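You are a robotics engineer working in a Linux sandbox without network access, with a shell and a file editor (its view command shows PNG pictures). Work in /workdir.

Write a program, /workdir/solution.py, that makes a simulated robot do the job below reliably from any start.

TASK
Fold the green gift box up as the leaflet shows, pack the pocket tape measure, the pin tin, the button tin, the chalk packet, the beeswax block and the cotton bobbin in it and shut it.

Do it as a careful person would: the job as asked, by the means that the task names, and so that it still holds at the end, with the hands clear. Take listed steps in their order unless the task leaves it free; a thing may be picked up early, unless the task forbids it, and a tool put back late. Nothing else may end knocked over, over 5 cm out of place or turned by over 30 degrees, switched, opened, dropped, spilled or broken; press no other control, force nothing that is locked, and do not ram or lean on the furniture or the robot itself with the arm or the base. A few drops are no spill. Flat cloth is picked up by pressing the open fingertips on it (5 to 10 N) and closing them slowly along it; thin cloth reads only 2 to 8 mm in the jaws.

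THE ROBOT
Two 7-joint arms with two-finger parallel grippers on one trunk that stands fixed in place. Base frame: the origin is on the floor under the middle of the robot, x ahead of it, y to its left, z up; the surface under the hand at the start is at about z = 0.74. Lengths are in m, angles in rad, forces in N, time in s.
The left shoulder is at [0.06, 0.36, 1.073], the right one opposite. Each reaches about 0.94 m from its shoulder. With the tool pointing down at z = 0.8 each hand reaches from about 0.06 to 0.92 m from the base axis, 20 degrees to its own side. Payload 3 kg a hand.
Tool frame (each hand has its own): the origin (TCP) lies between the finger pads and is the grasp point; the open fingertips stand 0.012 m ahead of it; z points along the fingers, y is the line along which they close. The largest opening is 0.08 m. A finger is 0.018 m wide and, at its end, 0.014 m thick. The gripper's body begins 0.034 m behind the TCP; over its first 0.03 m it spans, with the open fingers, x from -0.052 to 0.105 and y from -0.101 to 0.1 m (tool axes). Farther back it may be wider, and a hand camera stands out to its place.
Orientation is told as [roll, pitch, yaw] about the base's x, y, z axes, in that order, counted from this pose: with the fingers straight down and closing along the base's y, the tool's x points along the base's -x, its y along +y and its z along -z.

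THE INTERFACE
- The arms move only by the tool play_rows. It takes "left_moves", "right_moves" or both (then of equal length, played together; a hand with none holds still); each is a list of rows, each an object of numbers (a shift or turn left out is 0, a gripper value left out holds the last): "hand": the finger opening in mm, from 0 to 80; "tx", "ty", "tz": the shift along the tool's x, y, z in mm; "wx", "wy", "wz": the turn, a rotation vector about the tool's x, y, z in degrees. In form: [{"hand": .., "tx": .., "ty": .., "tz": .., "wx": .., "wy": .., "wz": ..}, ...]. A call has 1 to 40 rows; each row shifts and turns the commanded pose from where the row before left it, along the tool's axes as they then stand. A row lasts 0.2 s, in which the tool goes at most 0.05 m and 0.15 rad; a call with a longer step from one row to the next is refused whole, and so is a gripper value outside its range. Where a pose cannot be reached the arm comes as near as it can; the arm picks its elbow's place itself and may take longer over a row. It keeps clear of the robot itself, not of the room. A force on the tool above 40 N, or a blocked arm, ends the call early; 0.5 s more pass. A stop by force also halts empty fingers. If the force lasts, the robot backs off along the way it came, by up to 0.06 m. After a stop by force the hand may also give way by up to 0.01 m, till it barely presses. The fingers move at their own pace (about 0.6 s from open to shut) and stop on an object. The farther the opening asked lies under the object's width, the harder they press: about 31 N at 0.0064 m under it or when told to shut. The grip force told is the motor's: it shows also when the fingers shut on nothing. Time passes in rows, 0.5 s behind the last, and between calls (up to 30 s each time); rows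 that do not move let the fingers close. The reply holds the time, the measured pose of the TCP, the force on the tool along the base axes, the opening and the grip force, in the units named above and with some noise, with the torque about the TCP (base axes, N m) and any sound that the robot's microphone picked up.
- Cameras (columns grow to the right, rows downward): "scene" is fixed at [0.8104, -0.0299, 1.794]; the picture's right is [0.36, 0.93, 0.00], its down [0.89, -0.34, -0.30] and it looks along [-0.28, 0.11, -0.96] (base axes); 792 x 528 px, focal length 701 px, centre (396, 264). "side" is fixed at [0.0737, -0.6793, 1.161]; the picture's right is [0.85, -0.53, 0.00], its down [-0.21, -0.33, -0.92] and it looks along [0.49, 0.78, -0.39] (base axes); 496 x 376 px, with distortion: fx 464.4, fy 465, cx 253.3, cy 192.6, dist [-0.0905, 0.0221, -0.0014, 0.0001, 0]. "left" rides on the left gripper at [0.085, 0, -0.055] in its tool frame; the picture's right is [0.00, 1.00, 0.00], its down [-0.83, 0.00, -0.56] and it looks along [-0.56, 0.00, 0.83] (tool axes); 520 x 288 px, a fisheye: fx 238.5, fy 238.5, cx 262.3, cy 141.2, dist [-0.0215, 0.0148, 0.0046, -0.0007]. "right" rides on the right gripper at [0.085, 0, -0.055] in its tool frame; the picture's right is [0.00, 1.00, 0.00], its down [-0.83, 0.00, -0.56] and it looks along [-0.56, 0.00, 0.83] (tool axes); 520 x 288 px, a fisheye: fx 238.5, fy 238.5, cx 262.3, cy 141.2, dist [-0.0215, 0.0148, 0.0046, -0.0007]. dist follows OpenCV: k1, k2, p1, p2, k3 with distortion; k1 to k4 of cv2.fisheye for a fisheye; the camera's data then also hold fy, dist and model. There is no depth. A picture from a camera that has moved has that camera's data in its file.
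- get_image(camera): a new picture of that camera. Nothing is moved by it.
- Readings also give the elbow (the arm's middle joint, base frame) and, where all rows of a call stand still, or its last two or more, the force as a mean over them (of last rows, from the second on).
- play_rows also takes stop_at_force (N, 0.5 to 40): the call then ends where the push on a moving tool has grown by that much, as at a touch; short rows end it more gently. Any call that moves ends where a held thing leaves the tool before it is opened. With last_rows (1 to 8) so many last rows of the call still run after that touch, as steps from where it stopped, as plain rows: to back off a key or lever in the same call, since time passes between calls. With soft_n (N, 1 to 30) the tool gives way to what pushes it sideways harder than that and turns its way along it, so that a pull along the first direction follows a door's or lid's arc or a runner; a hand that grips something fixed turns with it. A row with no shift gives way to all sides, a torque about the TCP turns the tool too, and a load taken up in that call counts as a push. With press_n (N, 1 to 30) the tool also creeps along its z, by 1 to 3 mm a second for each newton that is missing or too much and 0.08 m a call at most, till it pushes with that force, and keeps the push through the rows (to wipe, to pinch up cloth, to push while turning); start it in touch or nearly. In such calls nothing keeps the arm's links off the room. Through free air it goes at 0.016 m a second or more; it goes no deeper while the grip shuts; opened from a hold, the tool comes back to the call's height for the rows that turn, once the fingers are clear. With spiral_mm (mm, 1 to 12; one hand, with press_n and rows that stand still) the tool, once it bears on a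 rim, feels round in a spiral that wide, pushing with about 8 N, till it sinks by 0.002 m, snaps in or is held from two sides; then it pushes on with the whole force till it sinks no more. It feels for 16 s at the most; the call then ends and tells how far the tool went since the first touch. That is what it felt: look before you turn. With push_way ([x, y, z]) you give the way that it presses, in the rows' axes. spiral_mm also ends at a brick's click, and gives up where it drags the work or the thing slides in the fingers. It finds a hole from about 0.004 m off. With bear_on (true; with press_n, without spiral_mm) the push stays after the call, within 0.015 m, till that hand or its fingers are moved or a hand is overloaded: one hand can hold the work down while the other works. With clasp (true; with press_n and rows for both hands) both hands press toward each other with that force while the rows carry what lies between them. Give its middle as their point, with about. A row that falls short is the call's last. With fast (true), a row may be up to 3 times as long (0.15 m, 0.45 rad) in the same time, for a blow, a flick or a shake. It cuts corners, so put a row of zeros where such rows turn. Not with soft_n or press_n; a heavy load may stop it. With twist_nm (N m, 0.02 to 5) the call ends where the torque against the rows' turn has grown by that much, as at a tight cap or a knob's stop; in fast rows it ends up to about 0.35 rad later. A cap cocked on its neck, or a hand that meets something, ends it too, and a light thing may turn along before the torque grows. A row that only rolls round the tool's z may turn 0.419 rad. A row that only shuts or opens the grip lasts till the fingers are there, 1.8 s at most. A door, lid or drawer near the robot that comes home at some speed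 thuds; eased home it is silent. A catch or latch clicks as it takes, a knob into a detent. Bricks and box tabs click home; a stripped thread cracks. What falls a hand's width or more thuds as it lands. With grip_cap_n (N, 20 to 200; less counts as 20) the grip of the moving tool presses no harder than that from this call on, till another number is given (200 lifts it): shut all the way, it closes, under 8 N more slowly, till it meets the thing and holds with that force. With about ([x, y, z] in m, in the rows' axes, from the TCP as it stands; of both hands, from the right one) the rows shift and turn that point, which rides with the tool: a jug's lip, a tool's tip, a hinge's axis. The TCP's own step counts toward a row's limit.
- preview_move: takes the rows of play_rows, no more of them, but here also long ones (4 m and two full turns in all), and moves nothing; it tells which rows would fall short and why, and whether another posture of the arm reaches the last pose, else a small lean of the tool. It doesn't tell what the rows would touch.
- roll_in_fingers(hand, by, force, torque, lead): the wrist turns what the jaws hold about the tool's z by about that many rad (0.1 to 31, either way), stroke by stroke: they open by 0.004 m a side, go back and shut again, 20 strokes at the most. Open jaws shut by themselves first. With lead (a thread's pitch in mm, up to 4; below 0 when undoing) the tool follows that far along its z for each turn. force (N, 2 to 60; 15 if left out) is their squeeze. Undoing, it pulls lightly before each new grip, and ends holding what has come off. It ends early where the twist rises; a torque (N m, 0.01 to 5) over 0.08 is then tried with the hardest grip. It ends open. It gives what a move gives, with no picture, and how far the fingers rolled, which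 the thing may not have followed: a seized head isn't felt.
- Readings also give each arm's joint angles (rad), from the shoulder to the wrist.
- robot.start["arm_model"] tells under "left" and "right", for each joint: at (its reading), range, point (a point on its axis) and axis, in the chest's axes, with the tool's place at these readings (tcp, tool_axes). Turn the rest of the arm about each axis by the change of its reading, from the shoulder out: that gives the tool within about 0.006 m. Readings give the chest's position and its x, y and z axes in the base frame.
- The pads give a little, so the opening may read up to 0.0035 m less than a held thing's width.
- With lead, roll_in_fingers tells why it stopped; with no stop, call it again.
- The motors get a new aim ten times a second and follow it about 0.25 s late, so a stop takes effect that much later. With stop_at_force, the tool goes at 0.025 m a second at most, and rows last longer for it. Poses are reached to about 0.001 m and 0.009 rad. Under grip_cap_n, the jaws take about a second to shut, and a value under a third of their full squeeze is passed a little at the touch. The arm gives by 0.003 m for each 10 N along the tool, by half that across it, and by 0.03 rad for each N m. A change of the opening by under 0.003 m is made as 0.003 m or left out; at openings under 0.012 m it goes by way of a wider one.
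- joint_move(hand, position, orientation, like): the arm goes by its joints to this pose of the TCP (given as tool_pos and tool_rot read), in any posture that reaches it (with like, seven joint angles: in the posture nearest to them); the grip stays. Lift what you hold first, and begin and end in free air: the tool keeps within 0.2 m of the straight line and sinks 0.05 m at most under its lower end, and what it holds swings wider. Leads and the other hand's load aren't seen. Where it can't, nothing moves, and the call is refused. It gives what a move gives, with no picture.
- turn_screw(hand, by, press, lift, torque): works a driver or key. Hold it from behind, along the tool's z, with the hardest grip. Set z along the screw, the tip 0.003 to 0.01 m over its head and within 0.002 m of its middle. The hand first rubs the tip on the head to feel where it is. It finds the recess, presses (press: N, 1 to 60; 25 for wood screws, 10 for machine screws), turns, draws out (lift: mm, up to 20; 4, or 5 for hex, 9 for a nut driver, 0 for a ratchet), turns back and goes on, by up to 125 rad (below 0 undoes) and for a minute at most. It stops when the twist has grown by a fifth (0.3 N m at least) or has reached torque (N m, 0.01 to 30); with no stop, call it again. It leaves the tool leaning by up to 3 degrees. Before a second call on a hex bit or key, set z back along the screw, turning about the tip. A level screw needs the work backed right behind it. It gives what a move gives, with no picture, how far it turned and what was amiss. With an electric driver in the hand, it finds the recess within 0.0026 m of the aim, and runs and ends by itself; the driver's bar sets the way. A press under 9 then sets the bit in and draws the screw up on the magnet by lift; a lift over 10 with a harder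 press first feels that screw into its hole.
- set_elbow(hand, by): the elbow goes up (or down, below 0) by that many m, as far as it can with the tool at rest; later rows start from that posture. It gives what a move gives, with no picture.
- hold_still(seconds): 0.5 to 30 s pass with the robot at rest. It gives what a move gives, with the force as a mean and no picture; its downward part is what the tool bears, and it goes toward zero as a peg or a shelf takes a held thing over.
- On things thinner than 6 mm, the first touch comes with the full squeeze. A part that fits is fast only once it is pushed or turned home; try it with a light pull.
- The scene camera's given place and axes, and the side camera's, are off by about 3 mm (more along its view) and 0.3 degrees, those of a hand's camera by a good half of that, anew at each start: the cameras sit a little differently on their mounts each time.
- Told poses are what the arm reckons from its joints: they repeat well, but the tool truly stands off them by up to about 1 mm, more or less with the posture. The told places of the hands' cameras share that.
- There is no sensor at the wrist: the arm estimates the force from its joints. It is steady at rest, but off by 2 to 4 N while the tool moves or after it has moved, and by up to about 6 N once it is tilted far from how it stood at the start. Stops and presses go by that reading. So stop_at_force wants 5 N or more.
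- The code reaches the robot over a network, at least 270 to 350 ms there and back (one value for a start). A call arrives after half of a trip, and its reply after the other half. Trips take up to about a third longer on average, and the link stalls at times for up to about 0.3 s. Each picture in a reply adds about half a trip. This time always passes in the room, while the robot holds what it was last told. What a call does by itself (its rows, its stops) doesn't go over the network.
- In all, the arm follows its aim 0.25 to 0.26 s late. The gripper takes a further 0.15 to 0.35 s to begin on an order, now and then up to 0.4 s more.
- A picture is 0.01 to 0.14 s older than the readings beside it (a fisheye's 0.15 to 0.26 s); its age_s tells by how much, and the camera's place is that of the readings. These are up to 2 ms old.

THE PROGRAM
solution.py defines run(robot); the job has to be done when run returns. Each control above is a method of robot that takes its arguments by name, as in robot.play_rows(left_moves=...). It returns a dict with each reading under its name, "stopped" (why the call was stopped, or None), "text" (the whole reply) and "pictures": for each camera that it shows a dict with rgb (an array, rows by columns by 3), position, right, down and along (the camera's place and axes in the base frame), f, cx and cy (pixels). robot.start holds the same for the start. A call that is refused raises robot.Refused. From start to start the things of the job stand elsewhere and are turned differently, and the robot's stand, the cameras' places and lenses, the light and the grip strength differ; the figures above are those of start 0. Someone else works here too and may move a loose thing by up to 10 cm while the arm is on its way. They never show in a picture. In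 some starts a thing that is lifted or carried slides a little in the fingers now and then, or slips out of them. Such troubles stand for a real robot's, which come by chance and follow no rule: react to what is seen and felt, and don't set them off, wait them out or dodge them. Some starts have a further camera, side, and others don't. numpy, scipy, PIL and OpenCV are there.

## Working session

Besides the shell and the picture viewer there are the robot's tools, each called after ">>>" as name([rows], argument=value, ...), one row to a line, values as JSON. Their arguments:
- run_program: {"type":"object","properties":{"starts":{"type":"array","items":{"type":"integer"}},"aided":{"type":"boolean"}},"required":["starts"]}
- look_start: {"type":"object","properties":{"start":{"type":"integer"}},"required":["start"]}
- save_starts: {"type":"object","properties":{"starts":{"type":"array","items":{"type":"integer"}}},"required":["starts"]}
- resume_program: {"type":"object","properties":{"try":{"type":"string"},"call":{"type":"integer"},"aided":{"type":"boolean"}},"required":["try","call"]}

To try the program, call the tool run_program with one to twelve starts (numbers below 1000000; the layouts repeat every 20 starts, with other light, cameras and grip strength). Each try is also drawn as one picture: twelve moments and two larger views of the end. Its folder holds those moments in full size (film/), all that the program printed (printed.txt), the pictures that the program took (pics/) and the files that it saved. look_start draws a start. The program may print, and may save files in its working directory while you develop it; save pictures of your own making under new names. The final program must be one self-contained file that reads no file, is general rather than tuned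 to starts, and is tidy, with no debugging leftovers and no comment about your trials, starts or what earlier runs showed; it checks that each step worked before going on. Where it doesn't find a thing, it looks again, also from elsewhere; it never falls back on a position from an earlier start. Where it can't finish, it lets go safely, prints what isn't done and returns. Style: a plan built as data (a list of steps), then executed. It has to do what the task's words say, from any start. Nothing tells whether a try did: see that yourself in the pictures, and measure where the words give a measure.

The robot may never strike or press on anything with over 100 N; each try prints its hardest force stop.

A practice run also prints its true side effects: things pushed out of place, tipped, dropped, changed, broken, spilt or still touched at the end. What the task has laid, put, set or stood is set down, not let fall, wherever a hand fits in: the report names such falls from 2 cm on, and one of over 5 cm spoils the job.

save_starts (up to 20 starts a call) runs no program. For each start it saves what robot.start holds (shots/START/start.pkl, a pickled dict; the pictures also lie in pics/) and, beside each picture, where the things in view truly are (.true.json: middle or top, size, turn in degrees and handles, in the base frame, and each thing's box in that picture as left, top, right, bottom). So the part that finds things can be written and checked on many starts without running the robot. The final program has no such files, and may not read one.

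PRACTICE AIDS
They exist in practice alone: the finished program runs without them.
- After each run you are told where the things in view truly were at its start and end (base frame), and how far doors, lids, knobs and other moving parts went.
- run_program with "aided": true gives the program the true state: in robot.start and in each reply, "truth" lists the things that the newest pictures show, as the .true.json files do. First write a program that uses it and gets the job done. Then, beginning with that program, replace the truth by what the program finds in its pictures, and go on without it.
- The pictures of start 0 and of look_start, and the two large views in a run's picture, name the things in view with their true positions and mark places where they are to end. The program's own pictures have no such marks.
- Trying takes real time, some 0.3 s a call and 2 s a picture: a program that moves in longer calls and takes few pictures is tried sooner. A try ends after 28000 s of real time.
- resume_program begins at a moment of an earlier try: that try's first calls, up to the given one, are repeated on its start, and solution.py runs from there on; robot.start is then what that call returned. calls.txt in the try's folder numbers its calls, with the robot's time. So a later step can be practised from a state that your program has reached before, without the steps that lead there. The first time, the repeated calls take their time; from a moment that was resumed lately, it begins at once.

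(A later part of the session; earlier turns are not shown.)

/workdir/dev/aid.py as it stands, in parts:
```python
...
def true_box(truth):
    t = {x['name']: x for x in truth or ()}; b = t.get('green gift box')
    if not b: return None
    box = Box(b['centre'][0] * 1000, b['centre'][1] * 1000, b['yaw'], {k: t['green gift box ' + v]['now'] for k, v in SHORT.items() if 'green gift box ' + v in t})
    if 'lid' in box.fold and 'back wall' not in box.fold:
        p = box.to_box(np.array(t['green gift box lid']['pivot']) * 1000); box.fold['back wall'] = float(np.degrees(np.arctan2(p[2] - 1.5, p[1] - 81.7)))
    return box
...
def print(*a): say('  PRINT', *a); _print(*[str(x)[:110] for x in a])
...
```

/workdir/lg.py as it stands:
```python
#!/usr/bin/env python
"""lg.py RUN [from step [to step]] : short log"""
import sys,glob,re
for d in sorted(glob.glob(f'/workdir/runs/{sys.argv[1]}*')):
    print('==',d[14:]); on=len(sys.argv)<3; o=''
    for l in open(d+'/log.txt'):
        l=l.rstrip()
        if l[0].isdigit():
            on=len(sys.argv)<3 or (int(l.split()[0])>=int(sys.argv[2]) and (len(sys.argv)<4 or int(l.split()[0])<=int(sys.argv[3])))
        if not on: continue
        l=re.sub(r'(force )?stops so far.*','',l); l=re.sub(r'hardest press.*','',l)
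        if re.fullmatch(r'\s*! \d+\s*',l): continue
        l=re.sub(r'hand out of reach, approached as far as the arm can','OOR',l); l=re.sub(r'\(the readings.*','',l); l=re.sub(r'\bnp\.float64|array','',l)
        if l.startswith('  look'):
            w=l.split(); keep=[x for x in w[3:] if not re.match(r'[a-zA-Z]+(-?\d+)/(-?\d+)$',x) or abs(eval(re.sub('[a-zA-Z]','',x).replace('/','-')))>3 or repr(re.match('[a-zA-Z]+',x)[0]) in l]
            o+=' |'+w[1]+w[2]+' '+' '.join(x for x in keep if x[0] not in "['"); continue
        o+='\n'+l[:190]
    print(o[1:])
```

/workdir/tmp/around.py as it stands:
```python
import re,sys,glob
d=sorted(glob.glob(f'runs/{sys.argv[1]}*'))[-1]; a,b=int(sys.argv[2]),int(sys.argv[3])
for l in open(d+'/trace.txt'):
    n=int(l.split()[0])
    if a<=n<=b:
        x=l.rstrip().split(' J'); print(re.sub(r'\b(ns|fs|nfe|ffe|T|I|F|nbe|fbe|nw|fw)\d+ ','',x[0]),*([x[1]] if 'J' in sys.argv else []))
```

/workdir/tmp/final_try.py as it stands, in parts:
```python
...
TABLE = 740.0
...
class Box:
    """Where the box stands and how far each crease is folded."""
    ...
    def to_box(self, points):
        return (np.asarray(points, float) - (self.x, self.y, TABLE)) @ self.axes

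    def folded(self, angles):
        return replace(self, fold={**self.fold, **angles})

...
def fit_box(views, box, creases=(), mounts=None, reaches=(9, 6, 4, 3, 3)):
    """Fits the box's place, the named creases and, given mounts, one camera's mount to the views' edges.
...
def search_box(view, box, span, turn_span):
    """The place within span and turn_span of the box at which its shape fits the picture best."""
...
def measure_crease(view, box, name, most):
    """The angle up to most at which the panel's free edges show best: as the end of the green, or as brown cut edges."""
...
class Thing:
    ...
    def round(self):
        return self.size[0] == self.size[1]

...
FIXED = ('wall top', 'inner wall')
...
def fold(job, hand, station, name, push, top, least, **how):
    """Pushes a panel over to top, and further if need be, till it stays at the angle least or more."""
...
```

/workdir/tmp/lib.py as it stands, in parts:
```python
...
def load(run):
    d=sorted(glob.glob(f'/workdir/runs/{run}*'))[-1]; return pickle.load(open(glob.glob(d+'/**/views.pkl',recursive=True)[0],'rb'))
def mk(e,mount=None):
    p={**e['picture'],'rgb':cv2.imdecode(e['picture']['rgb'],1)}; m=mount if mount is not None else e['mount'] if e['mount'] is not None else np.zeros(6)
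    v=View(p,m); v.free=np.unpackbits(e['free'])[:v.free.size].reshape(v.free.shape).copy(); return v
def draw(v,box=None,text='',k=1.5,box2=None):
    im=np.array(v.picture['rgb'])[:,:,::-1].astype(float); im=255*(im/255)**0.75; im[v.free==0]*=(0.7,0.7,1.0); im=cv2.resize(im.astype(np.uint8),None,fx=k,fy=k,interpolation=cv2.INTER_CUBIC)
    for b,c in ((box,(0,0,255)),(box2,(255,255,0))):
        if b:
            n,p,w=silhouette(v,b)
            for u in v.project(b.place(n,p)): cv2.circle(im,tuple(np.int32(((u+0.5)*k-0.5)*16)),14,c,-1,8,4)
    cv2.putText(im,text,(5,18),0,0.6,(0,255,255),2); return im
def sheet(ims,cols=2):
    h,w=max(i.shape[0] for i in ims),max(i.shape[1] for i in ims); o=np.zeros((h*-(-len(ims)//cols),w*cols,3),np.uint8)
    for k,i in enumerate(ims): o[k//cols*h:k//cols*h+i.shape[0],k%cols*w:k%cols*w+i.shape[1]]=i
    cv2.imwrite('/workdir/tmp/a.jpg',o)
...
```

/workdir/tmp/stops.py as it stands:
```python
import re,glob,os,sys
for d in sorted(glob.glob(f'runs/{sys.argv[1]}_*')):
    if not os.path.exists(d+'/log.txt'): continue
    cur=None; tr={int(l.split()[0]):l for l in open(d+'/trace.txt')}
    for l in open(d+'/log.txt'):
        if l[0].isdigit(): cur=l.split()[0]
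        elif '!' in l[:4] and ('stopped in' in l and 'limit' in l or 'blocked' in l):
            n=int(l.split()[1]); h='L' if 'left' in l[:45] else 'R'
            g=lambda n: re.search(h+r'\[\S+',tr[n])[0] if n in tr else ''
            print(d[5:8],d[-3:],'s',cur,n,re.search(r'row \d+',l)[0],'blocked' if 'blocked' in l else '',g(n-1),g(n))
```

```bash
cd /workdir; for s in 409 412 416 415 419 401 410; do ./lg.py 090_start$s 15 15 | cut -c1-230; done; python tmp/stops.py 090
```

```text
== 090_start409
15 raise the back wall call 231 t608 487,139,-1 |236r d-1.2,-0.2,-0.6 |241l d-1.0,-1.8,-0.5 nbe79/84
  PRINT raise the back wall: test exception at call 251 row 1 |261r d-1.0,0.6,-0.6 nbe80/84 |267l d-0.9,-2.2,-0.6 nbe80/84
  ! 275 stopped in row 6 (right hand): the force on the tool passed its limit at 40 N
  PRINT raise the back wall: stopped in row 6 (right hand): the force on the tool passed its limit at 40 N  |285r d-1.0,0.7,-0.1 T82/88 I98/91 |291l d-2.1,-2.0,-0.2 T82/88 I98/91
  ! 299 stopped in row 6 (right hand): the force on the tool passed its limit at 40 N
  PRINT raise the back wall: stopped in row 6 (right hand): the force on the tool passed its limit at 40 N  |309r d-1.7,1.6,0.3 T82/91 I98/88 fl53/46 |315l d-1.4,-1.4,0.2 T82/91 I98/88 |328FAILED ('back wall',
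  PRINT raise the back wall: the fingers no longer bear on the box |338r d-1.4,1.0,-0.2 T82/92 I98/87 |343l d-1.1,-1.3,-0.2 T82/92 I98/87
  ! 352 stopped in row 12 (right hand): the force on the tool passed its limit at 40 N
  PRINT raise the back wall: stopped in row 12 (right hand): the force on the tool passed its limit at 40 N 
  PRINT Not done from 15 raise the back wall
== 090_start412
15 raise the back wall call 207 t566 505,113,5 |212r d0.6,-0.4,-0.0 |218l d-1.0,0.1,0.1 fbe80/84
  PRINT raise the back wall: test exception at call 228 row 11 |238FAILED ()
  PRINT raise the back wall: the box does not look as it should |247FAILED ()
  PRINT raise the back wall: the box does not look as it should |256FAILED ()
  PRINT raise the back wall: the box does not look as it should |265FAILED ()
  PRINT raise the back wall: the box does not look as it should
  PRINT Not done from 15 raise the back wall
== 090_start416
15 raise the back wall call 268 t700 454,159,5 |273r d-1.1,-1.7,-0.8 |278l d-0.0,-0.6,-0.4 nbe80/84
  PRINT raise the back wall: test exception at call 290 row 1 |300FAILED ()
  PRINT raise the back wall: the box does not look as it should |309FAILED ()
  PRINT raise the back wall: the box does not look as it should |318FAILED ()
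  PRINT raise the back wall: the box does not look as it should |327FAILED ()
  PRINT raise the back wall: the box does not look as it should
  PRINT Not done from 15 raise the back wall
== 090_start415
15 raise the back wall call 219 t598 558,72,2 |224r d-0.6,-1.3,-0.7 |229l d-0.8,-2.1,-0.3
  PRINT raise the back wall: test exception at call 239 row 5 |249r d1.2,9.4,-0.4 fbe79/84
  PRINT raise the back wall: the card is not where the fingers should bear on it |266r d-0.5,0.1,0.3 T82/86 I98/93 fl27/53 |272l d-1.0,-1.5,0.5 T82/86 I98/93 |286l d-0.1,-2.5,0.4 T82/92 I98/88 fl31/49
== 090_start419
15 raise the back wall call 197 t510 455,146,3 |202r d-0.8,0.3,-0.4 T82/86 I98/93 |208l d-0.6,0.2,-0.2 T82/86 I98/93
  PRINT raise the back wall: test exception at call 218 row 1 |228r d-0.8,7.5,-0.6 fbe80/84 T82/87 I98/92
  PRINT raise the back wall: the card is not where the fingers should bear on it |245r d-0.3,1.8,0.2 T82/88 I98/91 fl29/52 |250l d0.5,-0.3,0.5 T82/88 I98/91 |264l d1.0,-2.3,0.5 T82/92 I98/87 fl27/49
== 090_start401
15 raise the back wall call 240 t630 505,100,1 |245r d-0.3,0.0,0.1 |250l d-1.4,-0.0,0.5
  PRINT raise the back wall: test exception at call 260 row 1 |270r d-0.3,1.4,-0.4 |275l d-1.3,1.7,-0.1 |289l d-1.7,1.4,-0.2 T82/88 I98/91 fl-3/54
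== 090_start410
15 raise the back wall call 242 t649 442,144,-1 |247r d-2.0,0.2,-0.1 |252l d-4.9,-3.9,-1.3
  PRINT raise the back wall: test exception at call 261 row 5 |271r d-1.3,1.7,-0.2 |276l d-4.8,-2.8,-0.8 |290l d-4.1,-4.4,-0.6 I98/94 fl48/54
090 406 s 8 116 row 4  R[-0,-206,16]F-2,-2,-1w0e1 R[1,-206,13]F-0,0,1w0e5
090 409 s 15 275 row 6  R[2,-76,68]F-1,-6,17w80e8 R[2,-76,68]F0,1,0w79e7
090 409 s 15 299 row 6  R[2,-75,68]F-2,-5,17w80e7 R[2,-75,68]F-2,-0,0w80e7
090 409 s 15 352 row 12  R[1,-76,68]F-2,-4,17w80e7 R[1,-77,68]F-1,0,-0w80e7
090 410 s 9 134 row 6  L[103,214,15]F-5,3,13w76e6 L[98,201,16]F-1,1,-2w77e22
090 416 s 8 149 row 3  R[1,-72,19]F-1,-1,4w30e1 R[0,-71,19]F0,-0,2w25e9
```

```bash
cd /workdir && sed -n 75,216p src/p3_view.py
```

```text
    """Pixels of rim points, and the unit normals that lead out of their panels in the picture."""
    pixels = view.project(box.place(names, points))
    along = view.project(box.place(names, points + np.cross(EZ, ways))) - pixels
    out = view.project(box.place(names, points + ways)) - pixels
    normals = along[:, ::-1] * (1, -1) / (np.linalg.norm(along, axis=1, keepdims=True) + 1e-9)
    return pixels, normals * np.sign((normals * out).sum(1))[:, None]


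def silhouette(view, box):
    """The rim points at which the card ends against what lies behind the box."""
    names, points, ways = box.rim(view.eye)
    pixels, normals = rim_pixels(view, box, names, points, ways)
    rays = box.place(names, points) - view.eye
    across = np.cross(box.place(names, points + np.cross(EZ, ways)) - view.eye - rays, rays)
    across *= (np.linalg.norm(rays, axis=1) / view.picture['f'] / np.linalg.norm(across, axis=1))[:, None]
    across *= np.sign(((view.project(view.eye + rays + across) - pixels) * normals).sum(1))[:, None]
    keep = view.shows(pixels - 3 * normals) & view.shows(pixels + 3 * normals)
    keep &= box.first_hit(view.eye, rays - 0.3 * across) > 0.97
    keep &= np.isfinite(box.first_hit(view.eye, rays - 3 * across))
    for gap in (3, 6):
        keep &= np.isinf(box.first_hit(view.eye, rays + gap * across))
    return names[keep], points[keep], ways[keep]


def find_edges(view, pixels, normals, reach):
    """How far along each normal the green ends, in pixels; nan where it doesn't within reach."""
    steps = np.arange(-reach - 3, reach + 3.01, 0.25)
    lines = pixels[:, None] + steps[:, None] * normals[:, None]
    green, card = view.sample(view.green, lines), view.sample(view.is_card, lines)
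    middle = slice(12, -12)
    fall = (green[:, 8:-16] - green[:, 16:-8]) * (card[:, :-24] > 0.6) * (card[:, 24:] < 0.4)
    best = fall.argmax(1)
    near = np.clip(best[:, None] + np.arange(-6, 7), 0, fall.shape[1] - 1)
    weight = np.maximum(np.take_along_axis(fall, near, 1) - 0.5 * fall.max(1, keepdims=True), 0) + 1e-9
    offsets = (steps[middle][near] * weight).sum(1) / weight.sum(1)
    return np.where((fall.max(1) > 4) & (abs(offsets) < reach - 0.3), offsets, np.nan)


def fit_box(views, box, creases=(), mounts=None, reaches=(9, 6, 4, 3, 3)):
    """Fits the box's place, the named creases and, given mounts, one camera's mount to the views' edges.

    Returns the box and the share of its silhouette that was found where it should be.
    """
    guess = np.array([box.x, box.y, box.yaw, *(box.fold.get(c, 0) for c in creases),
                      *(() if mounts is None else mounts)], float)
    spread = np.array([15, 15, 5] + [12] * len(creases) + ([] if mounts is None else [1.5, 1.5, 2.5, 0.2, 0.2, 0.2]))
    prior = guess.copy()

    def state(values):
        for view in views if mounts is not None else ():
            view.remount(values[-6:])
        return replace(box, x=values[0], y=values[1], yaw=values[2]).folded(dict(zip(creases, values[3:])))

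    share = 0
    for reach in reaches:
        now, matches, expected = state(guess), [], 0
        for view in views:
            names, points, ways = silhouette(view, now)
            expected += len(names)
            pixels, normals = rim_pixels(view, now, names, points, ways)
            offsets = find_edges(view, pixels, normals, reach)
            ok = np.isfinite(offsets)
            matches.append((view, names[ok], points[ok], (pixels + offsets[:, None] * normals)[ok], normals[ok]))

        def misses(values):
            trial = state(values)
            return np.concatenate([((view.project(trial.place(names, points)) - edges) * normals).sum(1)
                                   for view, names, points, edges, normals in matches])

        miss = misses(guess)
        if len(miss) < 15:
            return box, 0
        slope = np.column_stack([(misses(guess + 0.01 * unit) - miss) / 0.01 for unit in np.eye(len(guess))])
        step = np.zeros(len(guess))
        for scale in (reach, reach / 2, reach / 3, reach / 4):
            weight = 0.15 / (1 + ((miss + slope @ step) / scale) ** 2) ** 2
            step = np.linalg.solve(slope.T @ (weight[:, None] * slope) + np.diag(spread ** -2.0),
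                                   (prior - guess) / spread ** 2 - slope.T @ (weight * miss))
        guess += step
        share = (abs(miss + slope @ step) < 2).sum() / max(expected, 40)
    if mounts is not None:
        mounts[:] = guess[-6:]
    return state(guess), share


def search_box(view, box, span, turn_span):
    """The place within span and turn_span of the box at which its shape fits the picture best."""
    names, points, ways = box.rim(view.eye, step=14)
    inner = box.place(names, points - 7 * ways)
    outer = box.place(names, points + 14 * ways)
    outer = outer[np.isinf(box.first_hit(view.eye, outer - view.eye))]
    evidence = np.where(view.free > 0, view.is_card - 0.5, 0)
    local = box.to_box(np.vstack([inner, outer]))
    weight = np.r_[np.full(len(inner), 1 / len(inner)), np.full(len(outer), -1 / len(outer))]
    for step, turn_step in ((max(span / 10, 4), 4), (3, 1.5)):
        shifts = level_grid(-span, span + 1, -span, span + 1, 0, step).reshape(-1, 1, 3)
        found = []
        for yaw in box.yaw + sweep(-turn_span, turn_span, turn_step):
            pixels = view.project(replace(box, yaw=yaw).to_base(local) + shifts)
            scores = view.sample(evidence, pixels) @ weight
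            found.append((scores.max(), *shifts[scores.argmax(), 0, :2], yaw))
        score, dx, dy, yaw = max(found)
        box, span, turn_span = replace(box, x=box.x + dx, y=box.y + dy, yaw=yaw), step, turn_step
    return box, score


def find_blank(view):
    """The flat blank, from the largest green patch on the table; None if there is none."""
    step = 4
    grid = level_grid(150, 1000, -600, 800, TABLE + CARD, step)
    green = np.uint8(view.marks(view.is_card, grid))
    count, labels, stats, _ = cv2.connectedComponentsWithStats(cv2.morphologyEx(green, cv2.MORPH_OPEN, np.ones((5, 5))))
    if count < 2 or stats[1:, cv2.CC_STAT_AREA].max() * step ** 2 < 30000:
        return None
    points = grid[labels == 1 + stats[1:, cv2.CC_STAT_AREA].argmax()][:, :2]
    long_way = np.linalg.eigh(np.cov(points.T))[1][:, 1]
    found = []
    for way in (long_way, -long_way):
        x, y = points.mean(0) - 60 * way
        found.append(search_box(view, Box(x, y, np.degrees(np.arctan2(-way[0], way[1]))), 70, 20))
    return max(found, key=lambda pair: pair[1])[0]


def measure_crease(view, box, name, most):
    """The angle up to most at which the panel's free edges show best: as the end of the green, or as brown cut edges."""
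    panel, angles = PANELS[name], np.arange(-2, most, 2)
    moving, scores = [name], []
    for other, child in PANELS.items():
        moving += [other] * (child.parent in moving)
    for angle in angles:
        trial = box.folded({name: angle})
        names, points, ways = trial.rim(view.eye, moving, 4)
        free = (points[:, :2] - panel.hinge) @ panel.out > 12
        rays = trial.place(names, points - ways) - view.eye
        pixels, normals = rim_pixels(view, trial, names, points, ways)
        seen = free & (trial.first_hit(view.eye, rays) > 0.96) & view.shows(pixels)
        inside, *edge = (view.sample(view.greenness, pixels + gap * normals) for gap in (-3, 0, 0.5, 1, 1.5, 2))
        match = np.clip((inside - np.min(edge, 0)) / 0.2, -1, 1) * view.sample(view.is_card, pixels - 3 * normals)
        scores.append((match * seen).sum() / max(seen.sum(), 0.5 * free.sum()))
    return angles[np.argmax(scores)]
```

```bash
cd /workdir && python tmp/around.py 090_start412 222 233 | cut -c1-150; echo; python tmp/around.py 090_start416 287 295| cut -c1-150; echo; python tmp/around.py 090_start409 245 256| cut -c1-150;  python tmp/around.py 090_start409 270 280| cut -c1-150; python tmp/around.py 090_start409 316 329| cut -c1-150
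```

```text
222 t602 505,114 fl90 L[0,296,14]F1,3,3w0e1 R[2,-78,67]F-2,0,14w79e6
223 t604 505,114 fl93 L[1,295,14]F0,7,2w0e3 R[2,-79,67]F-2,-0,14w79e6
224 t607 505,114 fl93 L[1,295,14]F0,7,2w0e3 R[2,-79,67]F-2,-0,14w79e6
225 t613 506,112 L13 fl53 B24 L[1,264,107]F0,2,-1w0e2 R[2,-80,68]F-4,-3,15w79e7
226 t615 506,112 L12 fl53 B24 L[0,242,92]F2,3,0w0e1 R[2,-79,68]F-3,-1,16w79e7
227 t618 506,112 L12 fl53 B50 L[0,188,152]F1,3,-0w0e1 R[2,-79,68]F-1,-0,16w79e7
228 t619 507,77 fl54 B63 L[0,188,152]F1,2,-0w0e1 R[1,-80,69]F2,2,1w79e1
229 t621 513,-11 B13 fl53 L[0,188,164]F1,0,-1w0e0 R[1,-80,69]F2,2,1w79e0
230 t622 513,-11 B13 L[10,288,200]F0,0,-0w0e1 R[2,-80,68]F1,3,2w79e1
231 t624 513,-11 B13 L[10,288,200]F1,1,-0w0e1 R[2,-80,80]F1,0,1w79e1
232 t626 513,-11 fl53 L[10,288,200]F-0,0,3w0e1 R[-7,-179,200]F0,3,2w79e1
233 t629 513,-11 L[-17,408,281]F1,-0,-1w0e1 R[-7,-178,200]F-0,3,2w79e2

287 t753 455,156 L15 fl52 B91 L[2,58,184]F-0,3,1w0e2 R[-1,-78,68]F-3,-3,16w80e6
288 t759 455,156 L15 fl52 B91 L[2,58,184]F-1,2,0w0e2 R[-1,-78,68]F-3,-3,16w80e6
289 t760 455,156 L11 fl52 B91 L[2,69,184]F1,3,1w0e2 R[-1,-79,68]F-3,-4,16w80e6
290 t761 457,128 L8 fl52 B85 L[2,70,184]F1,2,1w0e2 R[-2,-78,68]F-0,-3,0w80e1
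291 t763 468,8 B47 L4 fl52 L[2,70,196]F-0,3,1w0e0 R[-2,-78,68]F-0,-2,0w80e0
292 t764 468,8 B42 L3 fl52 L[11,169,200]F0,0,0w0e1 R[-2,-78,68]F-0,-2,1w80e0
293 t766 468,8 B42 L3 fl52 L[11,169,200]F0,0,0w0e1 R[-1,-79,80]F-2,-0,0w80e1
294 t768 468,8 L3 fl52 B42 L[11,170,200]F1,1,1w0e1 R[-10,-178,201]F-2,-1,1w80e2
295 t771 468,8 L[25,361,280]F-2,-0,1w0e1 R[-10,-178,201]F-3,-1,-0w80e1

245 t640 487,139 fl92 L[1,297,14]F-5,4,1w0e2 R[1,-76,68]F-2,-0,16w80e7
246 t642 487,138 fl93 L[1,296,14]F-3,11,3w0e4 R[1,-76,68]F-2,-2,18w80e7
247 t646 487,138 fl93 L[1,295,14]F-4,11,3w0e4 R[1,-76,68]F-2,-2,17w80e7
248 t651 488,136 L13 fl53 B23 L[2,264,107]F-3,3,0w0e2 R[1,-77,68]F-3,-4,16w80e7
249 t653 488,137 L12 fl53 B24 L[1,242,91]F-3,3,1w0e1 R[2,-76,68]F-2,-0,15w80e7
250 t654 488,137 L12 fl53 B27 L[2,238,97]F-2,2,-0w0e2 R[2,-76,68]F-2,-2,16w80e7
251 t655 489,136 L12 fl54 B28 L[2,238,97]F-2,3,1w0e2 R[2,-77,69]F-0,-1,2w80e1
252 t657 487,47 fl53 L[2,237,108]F-3,1,2w0e1 R[2,-77,69]F-0,-1,-0w80e0
253 t659 487,47 B5 L[-1,338,200]F-2,2,-1w0e1 R[2,-77,69]F-2,-0,0w80e0
254 t660 487,47 B5 L[-1,337,200]F-2,3,-1w0e1 R[2,-76,81]F-3,-1,-0w80e1
255 t662 487,47 fl53 L[-1,337,201]F-2,1,1w0e2 R[3,-176,200]F-1,-1,-0w80e2
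256 t666 487,47 L[-47,381,280]F-4,4,1w0e1 R[3,-177,200]F-0,-0,0w80e2
270 t700 487,47 fl71 B10 L[1,295,49]F-4,5,3w0e1 R[1,-74,68]F-5,-0,17w80e7
271 t704 488,47 fl93 L[1,297,12]F-3,8,3w0e1 R[1,-74,68]F-5,0,17w80e7
272 t706 488,45 fl94 L[1,295,13]F-2,12,3w0e3 R[2,-75,68]F-2,-3,16w80e7
273 t710 488,45 fl94 L[1,295,13]F-3,12,2w0e3 R[2,-75,68]F-2,-3,16w80e7
274 t715 488,43 L10 fl54 B24 L[1,265,106]F-3,2,1w0e1 R[2,-76,68]F-1,-6,17w80e8
275 t717 485,22 fl54 B47 L[1,252,97]F-3,1,-0w0e11 R[2,-76,68]F0,1,0w79e7
276 t718 485,22 fl54 B50 L[1,252,109]F-4,2,-2w0e1 R[2,-76,68]F0,1,0w79e0
277 t721 484,20 L[-5,352,200]F-3,1,1w0e1 R[2,-76,68]F-0,-1,0w79e1
278 t722 484,20 L[-5,352,200]F-3,1,1w0e1 R[3,-76,81]F1,-1,0w79e2
279 t724 484,20 fl54 L[-5,352,200]F-3,1,0w0e1 R[9,-176,200]F-2,1,-1w79e1
280 t727 484,20 L[-65,473,280]F-3,0,1w0e2 R[8,-176,200]F-1,-0,0w79e0
316 t806 480,-7 fl46 L[-0,349,102]F-2,1,0w0e0 R[-0,-73,67]F-5,-1,18w80e7
317 t808 480,-7 fl46 L[0,344,20]F-1,1,1w0e0 R[-0,-73,67]F-6,-1,19w80e7
318 t812 480,-7 fl71 B10 L[1,295,49]F-2,2,2w0e1 R[-0,-74,68]F-5,0,18w80e7
319 t816 480,-7 fl91 L[-0,297,13]F-4,3,1w0e1 R[-0,-74,68]F-3,1,19w80e7
320 t818 480,-8 fl93 L[1,295,12]F-4,8,2w0e3 R[-0,-75,67]F-3,-0,20w80e7
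321 t821 480,-8 fl93 L[1,295,12]F-3,8,2w0e3 R[-0,-75,67]F-3,-0,20w80e7
322 t827 474,-43 fl54 L[1,264,106]F-3,2,1w0e1 R[-1,-75,60]F-3,-2,-1w80e1
323 t829 474,-43 fl54 B6 L[0,242,91]F-4,1,3w0e1 R[-1,-75,60]F-2,-1,-1w80e1
324 t836 474,-43 L[1,58,183]F-2,1,2w0e1 R[-1,-75,60]F-0,-1,2w80e1
325 t842 474,-43 L[0,58,183]F-1,2,1w0e0 R[-1,-75,60]F-0,-1,3w80e1
326 t846 474,-43 fl54 L[-0,231,128]F-2,1,1w0e1 R[-1,-75,61]F-2,1,1w80e1
327 t848 474,-43 L[0,363,208]F-3,2,1w0e1 R[-1,-75,60]F0,-1,-0w80e1
328 t850 474,-43 L[0,330,259]F-2,-1,1w0e1 R[-1,-75,61]F-0,-1,1w80e1
329 t852 474,-43 L[1,330,271]F-2,1,-1w0e0 R[-1,-75,61]F-1,-1,1w80e1
```

```bash
cd /workdir && sed -n 40,100p tmp/fake.py; cat tmp/g2.py; grep -n "job.station(\|job.look(" src/p7_steps.py
```

```text
    def hold_still(s,**k): return dict(s.r)
THR=110
measure_slide=lambda j:6; covered=lambda j:True
class NoView:
    is_card=None
    def marks(s,*a): return np.zeros(3)
def dry(x,y,yaw,gaps=False):
    f=Fake(gaps); job=Job(f); job.box=Box(x,y,yaw); st={}
    def look(hand,*ch,**k):
        for c in ch: job.expect({c:st.get(c,0)})
    job.look=look; job.view=lambda c:NoView()
    job.station('left',PARKED['left']); job.station('right',PARKED['right'])
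    for n,step in enumerate(PLAN):
        f.what=str(n)
        if step.action is survey: continue
        try:
            eo=job.arms.left_elbow_out(); f.info.setdefault(f.what,{})['eo']=round(eo)
            if eo<THR or eo>290 and step.hold!=job.holding: job.take_hold(None); job.arms.rest('left')
            job.take_hold(step.hold)
            if step.action is make_room:
                job.take_hold(None); job.station('right',PARKED['right']); job.station('left',SLIDE_VIEW); job.arms.lower_elbow('left'); job.arms.travel('left',job.pose((103, 214, CARD + 2), heading(0), opening=76)); job.station('left',SLIDE_VIEW)
            elif step.action is fold:
                h,sta,name,push,top,least=step.arguments; job.station(h,sta); push(job,h,name,top,6.5,**step.options); job.station(h,sta); st[name]=0.58*top-3; job.expect(st)
            elif step.action is raise_back:
                n=[0]
                def lk(hand,*c,**k): job.expect({'back wall':43*n[0]}); n[0]=1
                job.look=lk; step.action(job,*step.arguments); job.look=lambda *a,**k:None
            elif step.action is pack:
                th=step.arguments[0]; f.width=th.size[1]; job.arms.travel('right',Pose(np.array([550,-150,760.]),heading(45),th.size[1])); put(job,th,th.size[1]); f.width=6; job.station('right',TOP_VIEW)
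            elif step.action is fold_front:
                job.arms.clicks=0; f.r['text']=''; 
                try: step.action(job,*step.arguments)
                except Trouble: pass
            else: step.action(job,*step.arguments)
        except Trouble as t: f.bad[step.what+' T']=str(t)
    o=[]
    for k,I in f.info.items():
        o.append(f"{k}:eo{I.get('eo')}"+''.join(f" {h[0]}{min(I[h]):.0f}..{max(I[h]):.0f}"+(lambda m:f'(q{m.argmin()+1} {m.min():.2f})' if m.min()<0.1 else '')(np.min(I['lim'+h[0]],0)) for h in OTHER if h in I)+(f" g{min(I['g']):.0f}" if 'g' in I and min(I['g'])<60 else '')+(' JM'+''.join(I['jm']) if 'jm' in I else ''))
    return f.bad,' | '.join(o)
if __name__=='__main__':
    a=list(map(float,sys.argv[1:]))
    for i in range(0,len(a),3): print(a[i:i+3],*dry(*a[i:i+3],gaps=len(a)==3),sep='\n')
import sys,re,glob,numpy as np
sys.path.insert(0,'tmp'); sys.path.insert(0,'dev'); import sw,kin
hit=[];free=[]
for d in sorted(glob.glob(f'runs/{sys.argv[1]}_*')):
    stops={int(l.split()[1]) for l in open(d+'/log.txt') if '!' in l[:4] and 'stopped in' in l and ('right hand' in l[:50] or 'blocked' in l)}
    for n,qs,l in sw.rows(d):
        g=kin.gap(sw.ARM['left'].caps(np.array(qs[0])),sw.ARM['right'].caps(np.array(qs[1])))
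        if g[0]<0.035: (hit if n in stops or n-1 in stops or n+1 in stops else free).append((round(g[0]*1000),g[1],g[2],d[-3:],n))
print('HIT',sorted(hit)[:40]); print('FREE',sorted(free)[:40])
65:        job.station('right', PARKED['right'])
66:        job.station('left', SLIDE_VIEW)
67:        job.look('left')
80:        job.station('left', SLIDE_VIEW)
81:        job.look('left')
170:            job.station(hand, station)
171:            job.look(hand, name, most=0.6 * top + 10)
264:        job.station('right', station)
266:            job.look('right')
268:            job.look('right', 'front wall', most=56)
308:    job.station(hand, station)
309:    job.look(hand, 'back wall', 'flap')
331:        job.station(hand, station)
332:        job.look(hand, 'back wall', 'flap')
479:    job.station('right', TOP_VIEW)
480:    view = job.look('right')
511:    job.station('left', PARKED['left'])
512:    job.station('right', (0, -130, 200))
```

```bash
cd /workdir && cat > tmp/w6.py <<'E'
exec(open('tmp/lib.py').read())
ims=[]
for run,n in (('090_start412',238),('090_start416',300),('090_start415',249),('090_start419',228),('090_start403',None),('090_start400',None)):
    L=load(run)
    if n is None:
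        import re
        log=open(f'runs/{run}/log.txt').read(); n=int(re.search(r'test exception.*\n.*look (\d+)',log)[1])
    e=next(e for e in L if e['n']==n); v=mk(e); b=Box(*e['prior']); t=true_box(e['truth'])
    def fit(box,changed):
        for name in changed: box=box.folded({name: measure_crease(v, box, name, 60)})
        return fit_box([v], box, [name for name in box.fold if name not in FIXED])
    print(run,n,'moved',round(t.x-b.x),round(t.y-b.y),'B',t.fold.get('back wall'))
    for span,ch in ((120,()),(120,('back wall',)),(240,()),(240,('back wall',))):
        t0=time.time(); s=search_box(v,b,span,24)[0]; f,sh=fit(s,ch); d=t.to_box((f.x,f.y,TABLE)); print('   ',span,ch,f'{sh:.2f} d{d[0]:.1f},{d[1]:.1f},{f.yaw-t.yaw:.1f} B{f.fold["back wall"]:.0f} {time.time()-t0:.1f}s')
    ims.append(draw(v,f,run[-3:]))
sheet(ims)
E
python tmp/w6.py
```

```text
090_start412 238 moved 9 -125 B 12.7
    120 () 0.52 d5.3,37.6,-1.9 B2 0.7s
    120 ('back wall',) 0.48 d4.2,44.1,-0.5 B13 1.4s
    240 () 0.52 d5.3,37.6,-1.9 B2 0.7s
    240 ('back wall',) 0.48 d4.2,44.1,-0.5 B13 1.3s
090_start416 300 moved 14 -150 B 42.2
    120 () 0.28 d7.4,71.5,-14.7 B-3 0.7s
    120 ('back wall',) 0.28 d11.1,73.9,-12.9 B13 1.2s
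    240 () 0.12 d-5.1,80.4,14.5 B-1 0.8s
    240 ('back wall',) 0.10 d-5.0,80.9,14.8 B-2 1.4s
090_start415 249 moved 8 -107 B 7.3
    120 () 0.67 d1.2,9.4,-0.4 B4 0.7s
    120 ('back wall',) 0.51 d3.3,19.6,-0.6 B15 1.3s
    240 () 0.67 d1.2,9.4,-0.4 B4 0.8s
    240 ('back wall',) 0.51 d3.3,19.6,-0.6 B15 1.4s
090_start419 228 moved 9 -100 B None
    120 () 0.86 d-0.8,7.5,-0.6 B3 0.7s
    120 ('back wall',) 0.86 d-0.7,7.4,-0.6 B5 1.3s
    240 () 0.86 d-0.8,7.5,-0.6 B3 0.7s
    240 ('back wall',) 0.86 d-0.7,7.4,-0.6 B5 1.3s
090_start403 312 moved -2 -59 B None
    120 () 0.88 d-1.6,0.2,0.1 B-3 0.7s
    120 ('back wall',) 0.88 d-1.4,0.2,0.0 B-1 1.3s
    240 () 0.88 d-1.6,0.2,0.1 B-3 0.8s
    240 ('back wall',) 0.88 d-1.4,0.2,0.0 B-1 1.4s
090_start400 280 moved 8 -51 B None
    120 () 0.86 d-0.5,1.8,0.0 B-1 0.7s
    120 ('back wall',) 0.86 d-0.5,1.8,0.0 B-1 1.3s
    240 () 0.86 d-0.5,1.8,0.0 B-1 0.8s
    240 ('back wall',) 0.86 d-0.5,1.8,0.0 B-1 1.4s
```

View /workdir/tmp/a.jpg

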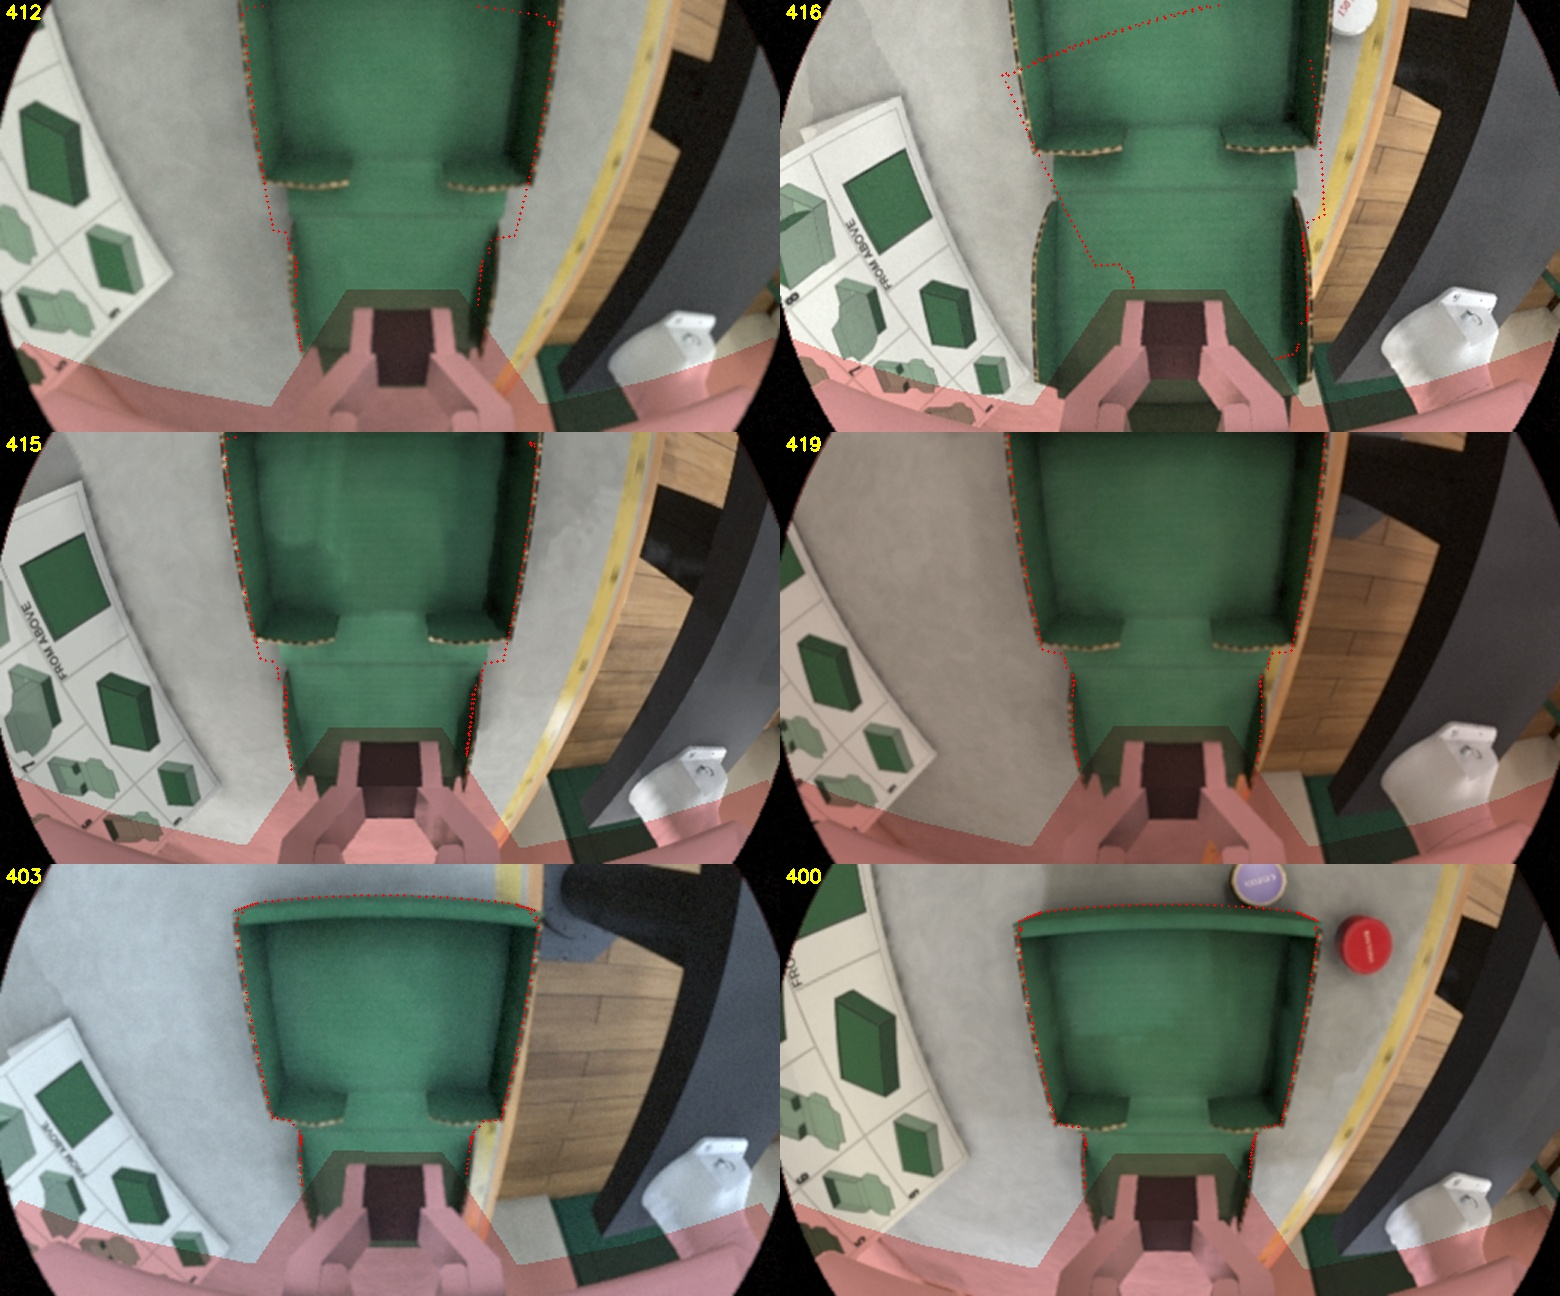

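```bash
cd /workdir && wc -l src/*.py && cat src/p6_job.py
```

```text
   51 src/p1_base.py
  125 src/p2_model.py
  216 src/p3_view.py
  105 src/p4_things.py
  171 src/p5_arms.py
  172 src/p6_job.py
  570 src/p7_steps.py
   77 src/p8_plan.py
 1487 total


# ---------------------------------------------------------------- what is known, and how it is kept up to date

@dataclass(frozen=True)
class Hold:
    """One hand's open fingertips bear on the card, so that the other hand can work."""
    hand: str
    spot: tuple
    force: float
    lean: float
    low_elbow: bool = False


FACING = {'left': -90, 'right': 90}         # headings at which each hand's camera looks toward the other hand
PARKED = {'left': (0, 420, 200), 'right': (0, -200, 200)}


class Job:
    def __init__(self, robot):
        self.robot, self.arms = robot, Arms(robot)
        self.mounts = {hand: np.zeros(6) for hand in OTHER}
        self.box = self.holding = self.looked = None
        self.places = {}            # of the things that are still on the table
        self.edge = self.leaflet = np.zeros((0, 2))

    def pose(self, point, rot, spot=(0, 0, TIP), opening=None):
        """The pose, with axes given in the box frame, that brings a spot of the tool to a point of the box frame."""
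        rot = self.box.axes @ rot
        return Pose(self.box.to_base(point) - rot @ spot, rot, opening)

    def station(self, hand, point):
        with suppress(FellShort):
            self.arms.travel(hand, self.pose(point, heading(FACING[hand]), (0, 0, 0), 0), point[2])

    def view(self, camera):
        view = View(self.robot.get_image(camera=camera)['pictures'][camera], self.mounts.get(camera, np.zeros(6)))
        for hand in OTHER:
            front, rear = self.arms.parts(hand)
            for part in front + rear * (hand != camera):
                view.hide(part)
        return view

    def look(self, hand, *changed, most=110):
        """Measures the box anew through the hand's camera. changed names creases that may stand at any angle up to most."""
        def fit(box):
            for name in changed:
                box = box.folded({name: measure_crease(view, box, name, most)})
            return fit_box([view], box, [name for name in box.fold if name not in FIXED])

        if self.holding and self.arms.force(self.holding.hand)[2] < self.holding.force / 3:
            raise Trouble('the fingers no longer bear on the box')
        view = self.view(hand)
        box, share = fit(self.box)
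        if share < 0.85:
            moved, moved_share = fit(search_box(view, self.box, 120, 24)[0])
            if moved_share > max(share + 0.15, 0.6):
                box, share = moved, moved_share
        if share < 0.45:
            raise Trouble('the box does not look as it should')
        self.box = box
        return view

    def angle(self, name):
        return self.box.fold.get(name, 0)

    def expect(self, angles):
        self.box = self.box.folded(angles)

    def take_hold(self, hold):
        """Changes over to this hold, or to none."""
        if hold == self.holding:
            return
        self.let_go()
        self.looked = None
        if hold:
            x, y, z = hold.spot
            self.station(OTHER[hold.hand], PARKED[OTHER[hold.hand]])
            self.station(hold.hand, (x, min(y, 90) if hold.hand == 'right' else y, 200))
            self.look(hold.hand)
            if hold.low_elbow:
                self.arms.lower_elbow(hold.hand)
            rot = heading(FACING[hold.hand], hold.lean * np.sign(FACING[hold.hand]))
            pose = self.pose((x, y, z + CARD + 2), rot, (9, 0, TIP))
            self.arms.move(hold.hand, [replace(pose.at_height(130), opening=80), pose.shifted(12 * EZ), pose])
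            self.holding = hold
            self.arms.bear(hold.hand, hold.force)
            if not -10 < self.arms.pose(hold.hand).pos[2] - pose.pos[2] < 3:
                raise Trouble('the card is not where the fingers should bear on it')

    def let_go(self):
        if self.holding:
            hand, self.holding = self.holding.hand, None
            self.arms.let_up(hand)
            self.arms.rise(hand, 90)

    def clear(self):
        """Takes both hands straight up, apart and to rest."""
        self.holding = self.looked = None
        for hand in OTHER:
            if 2 < self.arms.opening(hand) < 60:
                with suppress(Trouble):
                    self.arms.jaws(hand, self.arms.opening(hand) + 18, 4)
        for hand in sorted(OTHER, key=lambda hand: -self.arms.pose(hand).pos[2]):
            self.arms.let_up(hand)
            pose = self.arms.aim[hand]
            above = pose.at_height(max(200, pose.pos[2] - TABLE))
            with suppress(Trouble):
                self.arms.move(hand, [above, above.shifted(-100 * np.sign(FACING[hand]) * EY)])
        for hand in OTHER:
            with suppress(Trouble):
                self.arms.rest(hand)


FIXED = ('wall top', 'inner wall')


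def look_from(job, hand, x, y, height, yaw):
    with suppress(FellShort):
        job.arms.travel(hand, Pose(np.array([x, y, TABLE + height]), heading(yaw), 80), height)
    return job.view(hand)


def locate_blank(job):
    for place in (None, (430, 400), (430, 200), (600, 300)):
        view = look_from(job, 'left', *place, 300, -90) if place else job.view('left')
        box = find_blank(view)
        if box:
            box, share = fit_box([view], box)
            if share > 0.6:
                return box
    raise Trouble('the blank is not to be seen')


def locate_things(job, things, views=()):
    """Notes where the things lie, looking from more and more places till all have been seen."""
    views, places = list(views), [(540, -130, 90), (500, -350, 90), (380, -200, 0), (580, -150, 0), (580, 50, 0), (480, -550, 90)]
    while True:
        for thing in things:
            found = [sighting for sighting in (find_thing(view, thing) for view in views) if sighting]
            job.places[thing.name] = min(found, key=lambda sighting: sighting.misfit, default=None)
        missing = [thing.name for thing in things if not job.places[thing.name] or job.places[thing.name].misfit > 0.3]
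        if not missing or not places:
            break
        x, y, yaw = places.pop(0)
        views.append(look_from(job, 'right', x, y, 260, yaw))
    for name in missing:
        if not job.places[name]:
            del job.places[name]
            raise Trouble(f'the {name} is not to be seen')


def survey(job):
    """Finds everything, and learns from several views of the blank how each hand's camera truly sits."""
    job.box = locate_blank(job)
    views = {}
    for hand, spots in (('left', ((0, 60, -90), (-60, 40, 0), (-30, 220, -45))),
                        ('right', ((-40, -130, 45), (-60, -30, 0), (0, -150, 90)))):
        views[hand] = []
        for x, y, yaw in spots:
            x, y, _ = job.box.to_base((x, y, 0))
            views[hand].append(look_from(job, hand, max(x, 400), y, 230, yaw))
        mount = np.zeros(6)
        box, share = fit_box(views[hand], job.box, mounts=mount)
        if share < 0.6:
            raise Trouble('the blank does not look as it should')
        job.box, job.mounts[hand] = box, mount
        if hand == 'left':
            job.arms.travel(hand, Pose(np.array([430, box.y + 380, TABLE + 230]), heading(-90)))
    job.edge = find_table_edge([views['left'][0], views['right'][0]], job.box)
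    job.leaflet = find_leaflet(views['left'], job.box)
    locate_things(job, THINGS)
```

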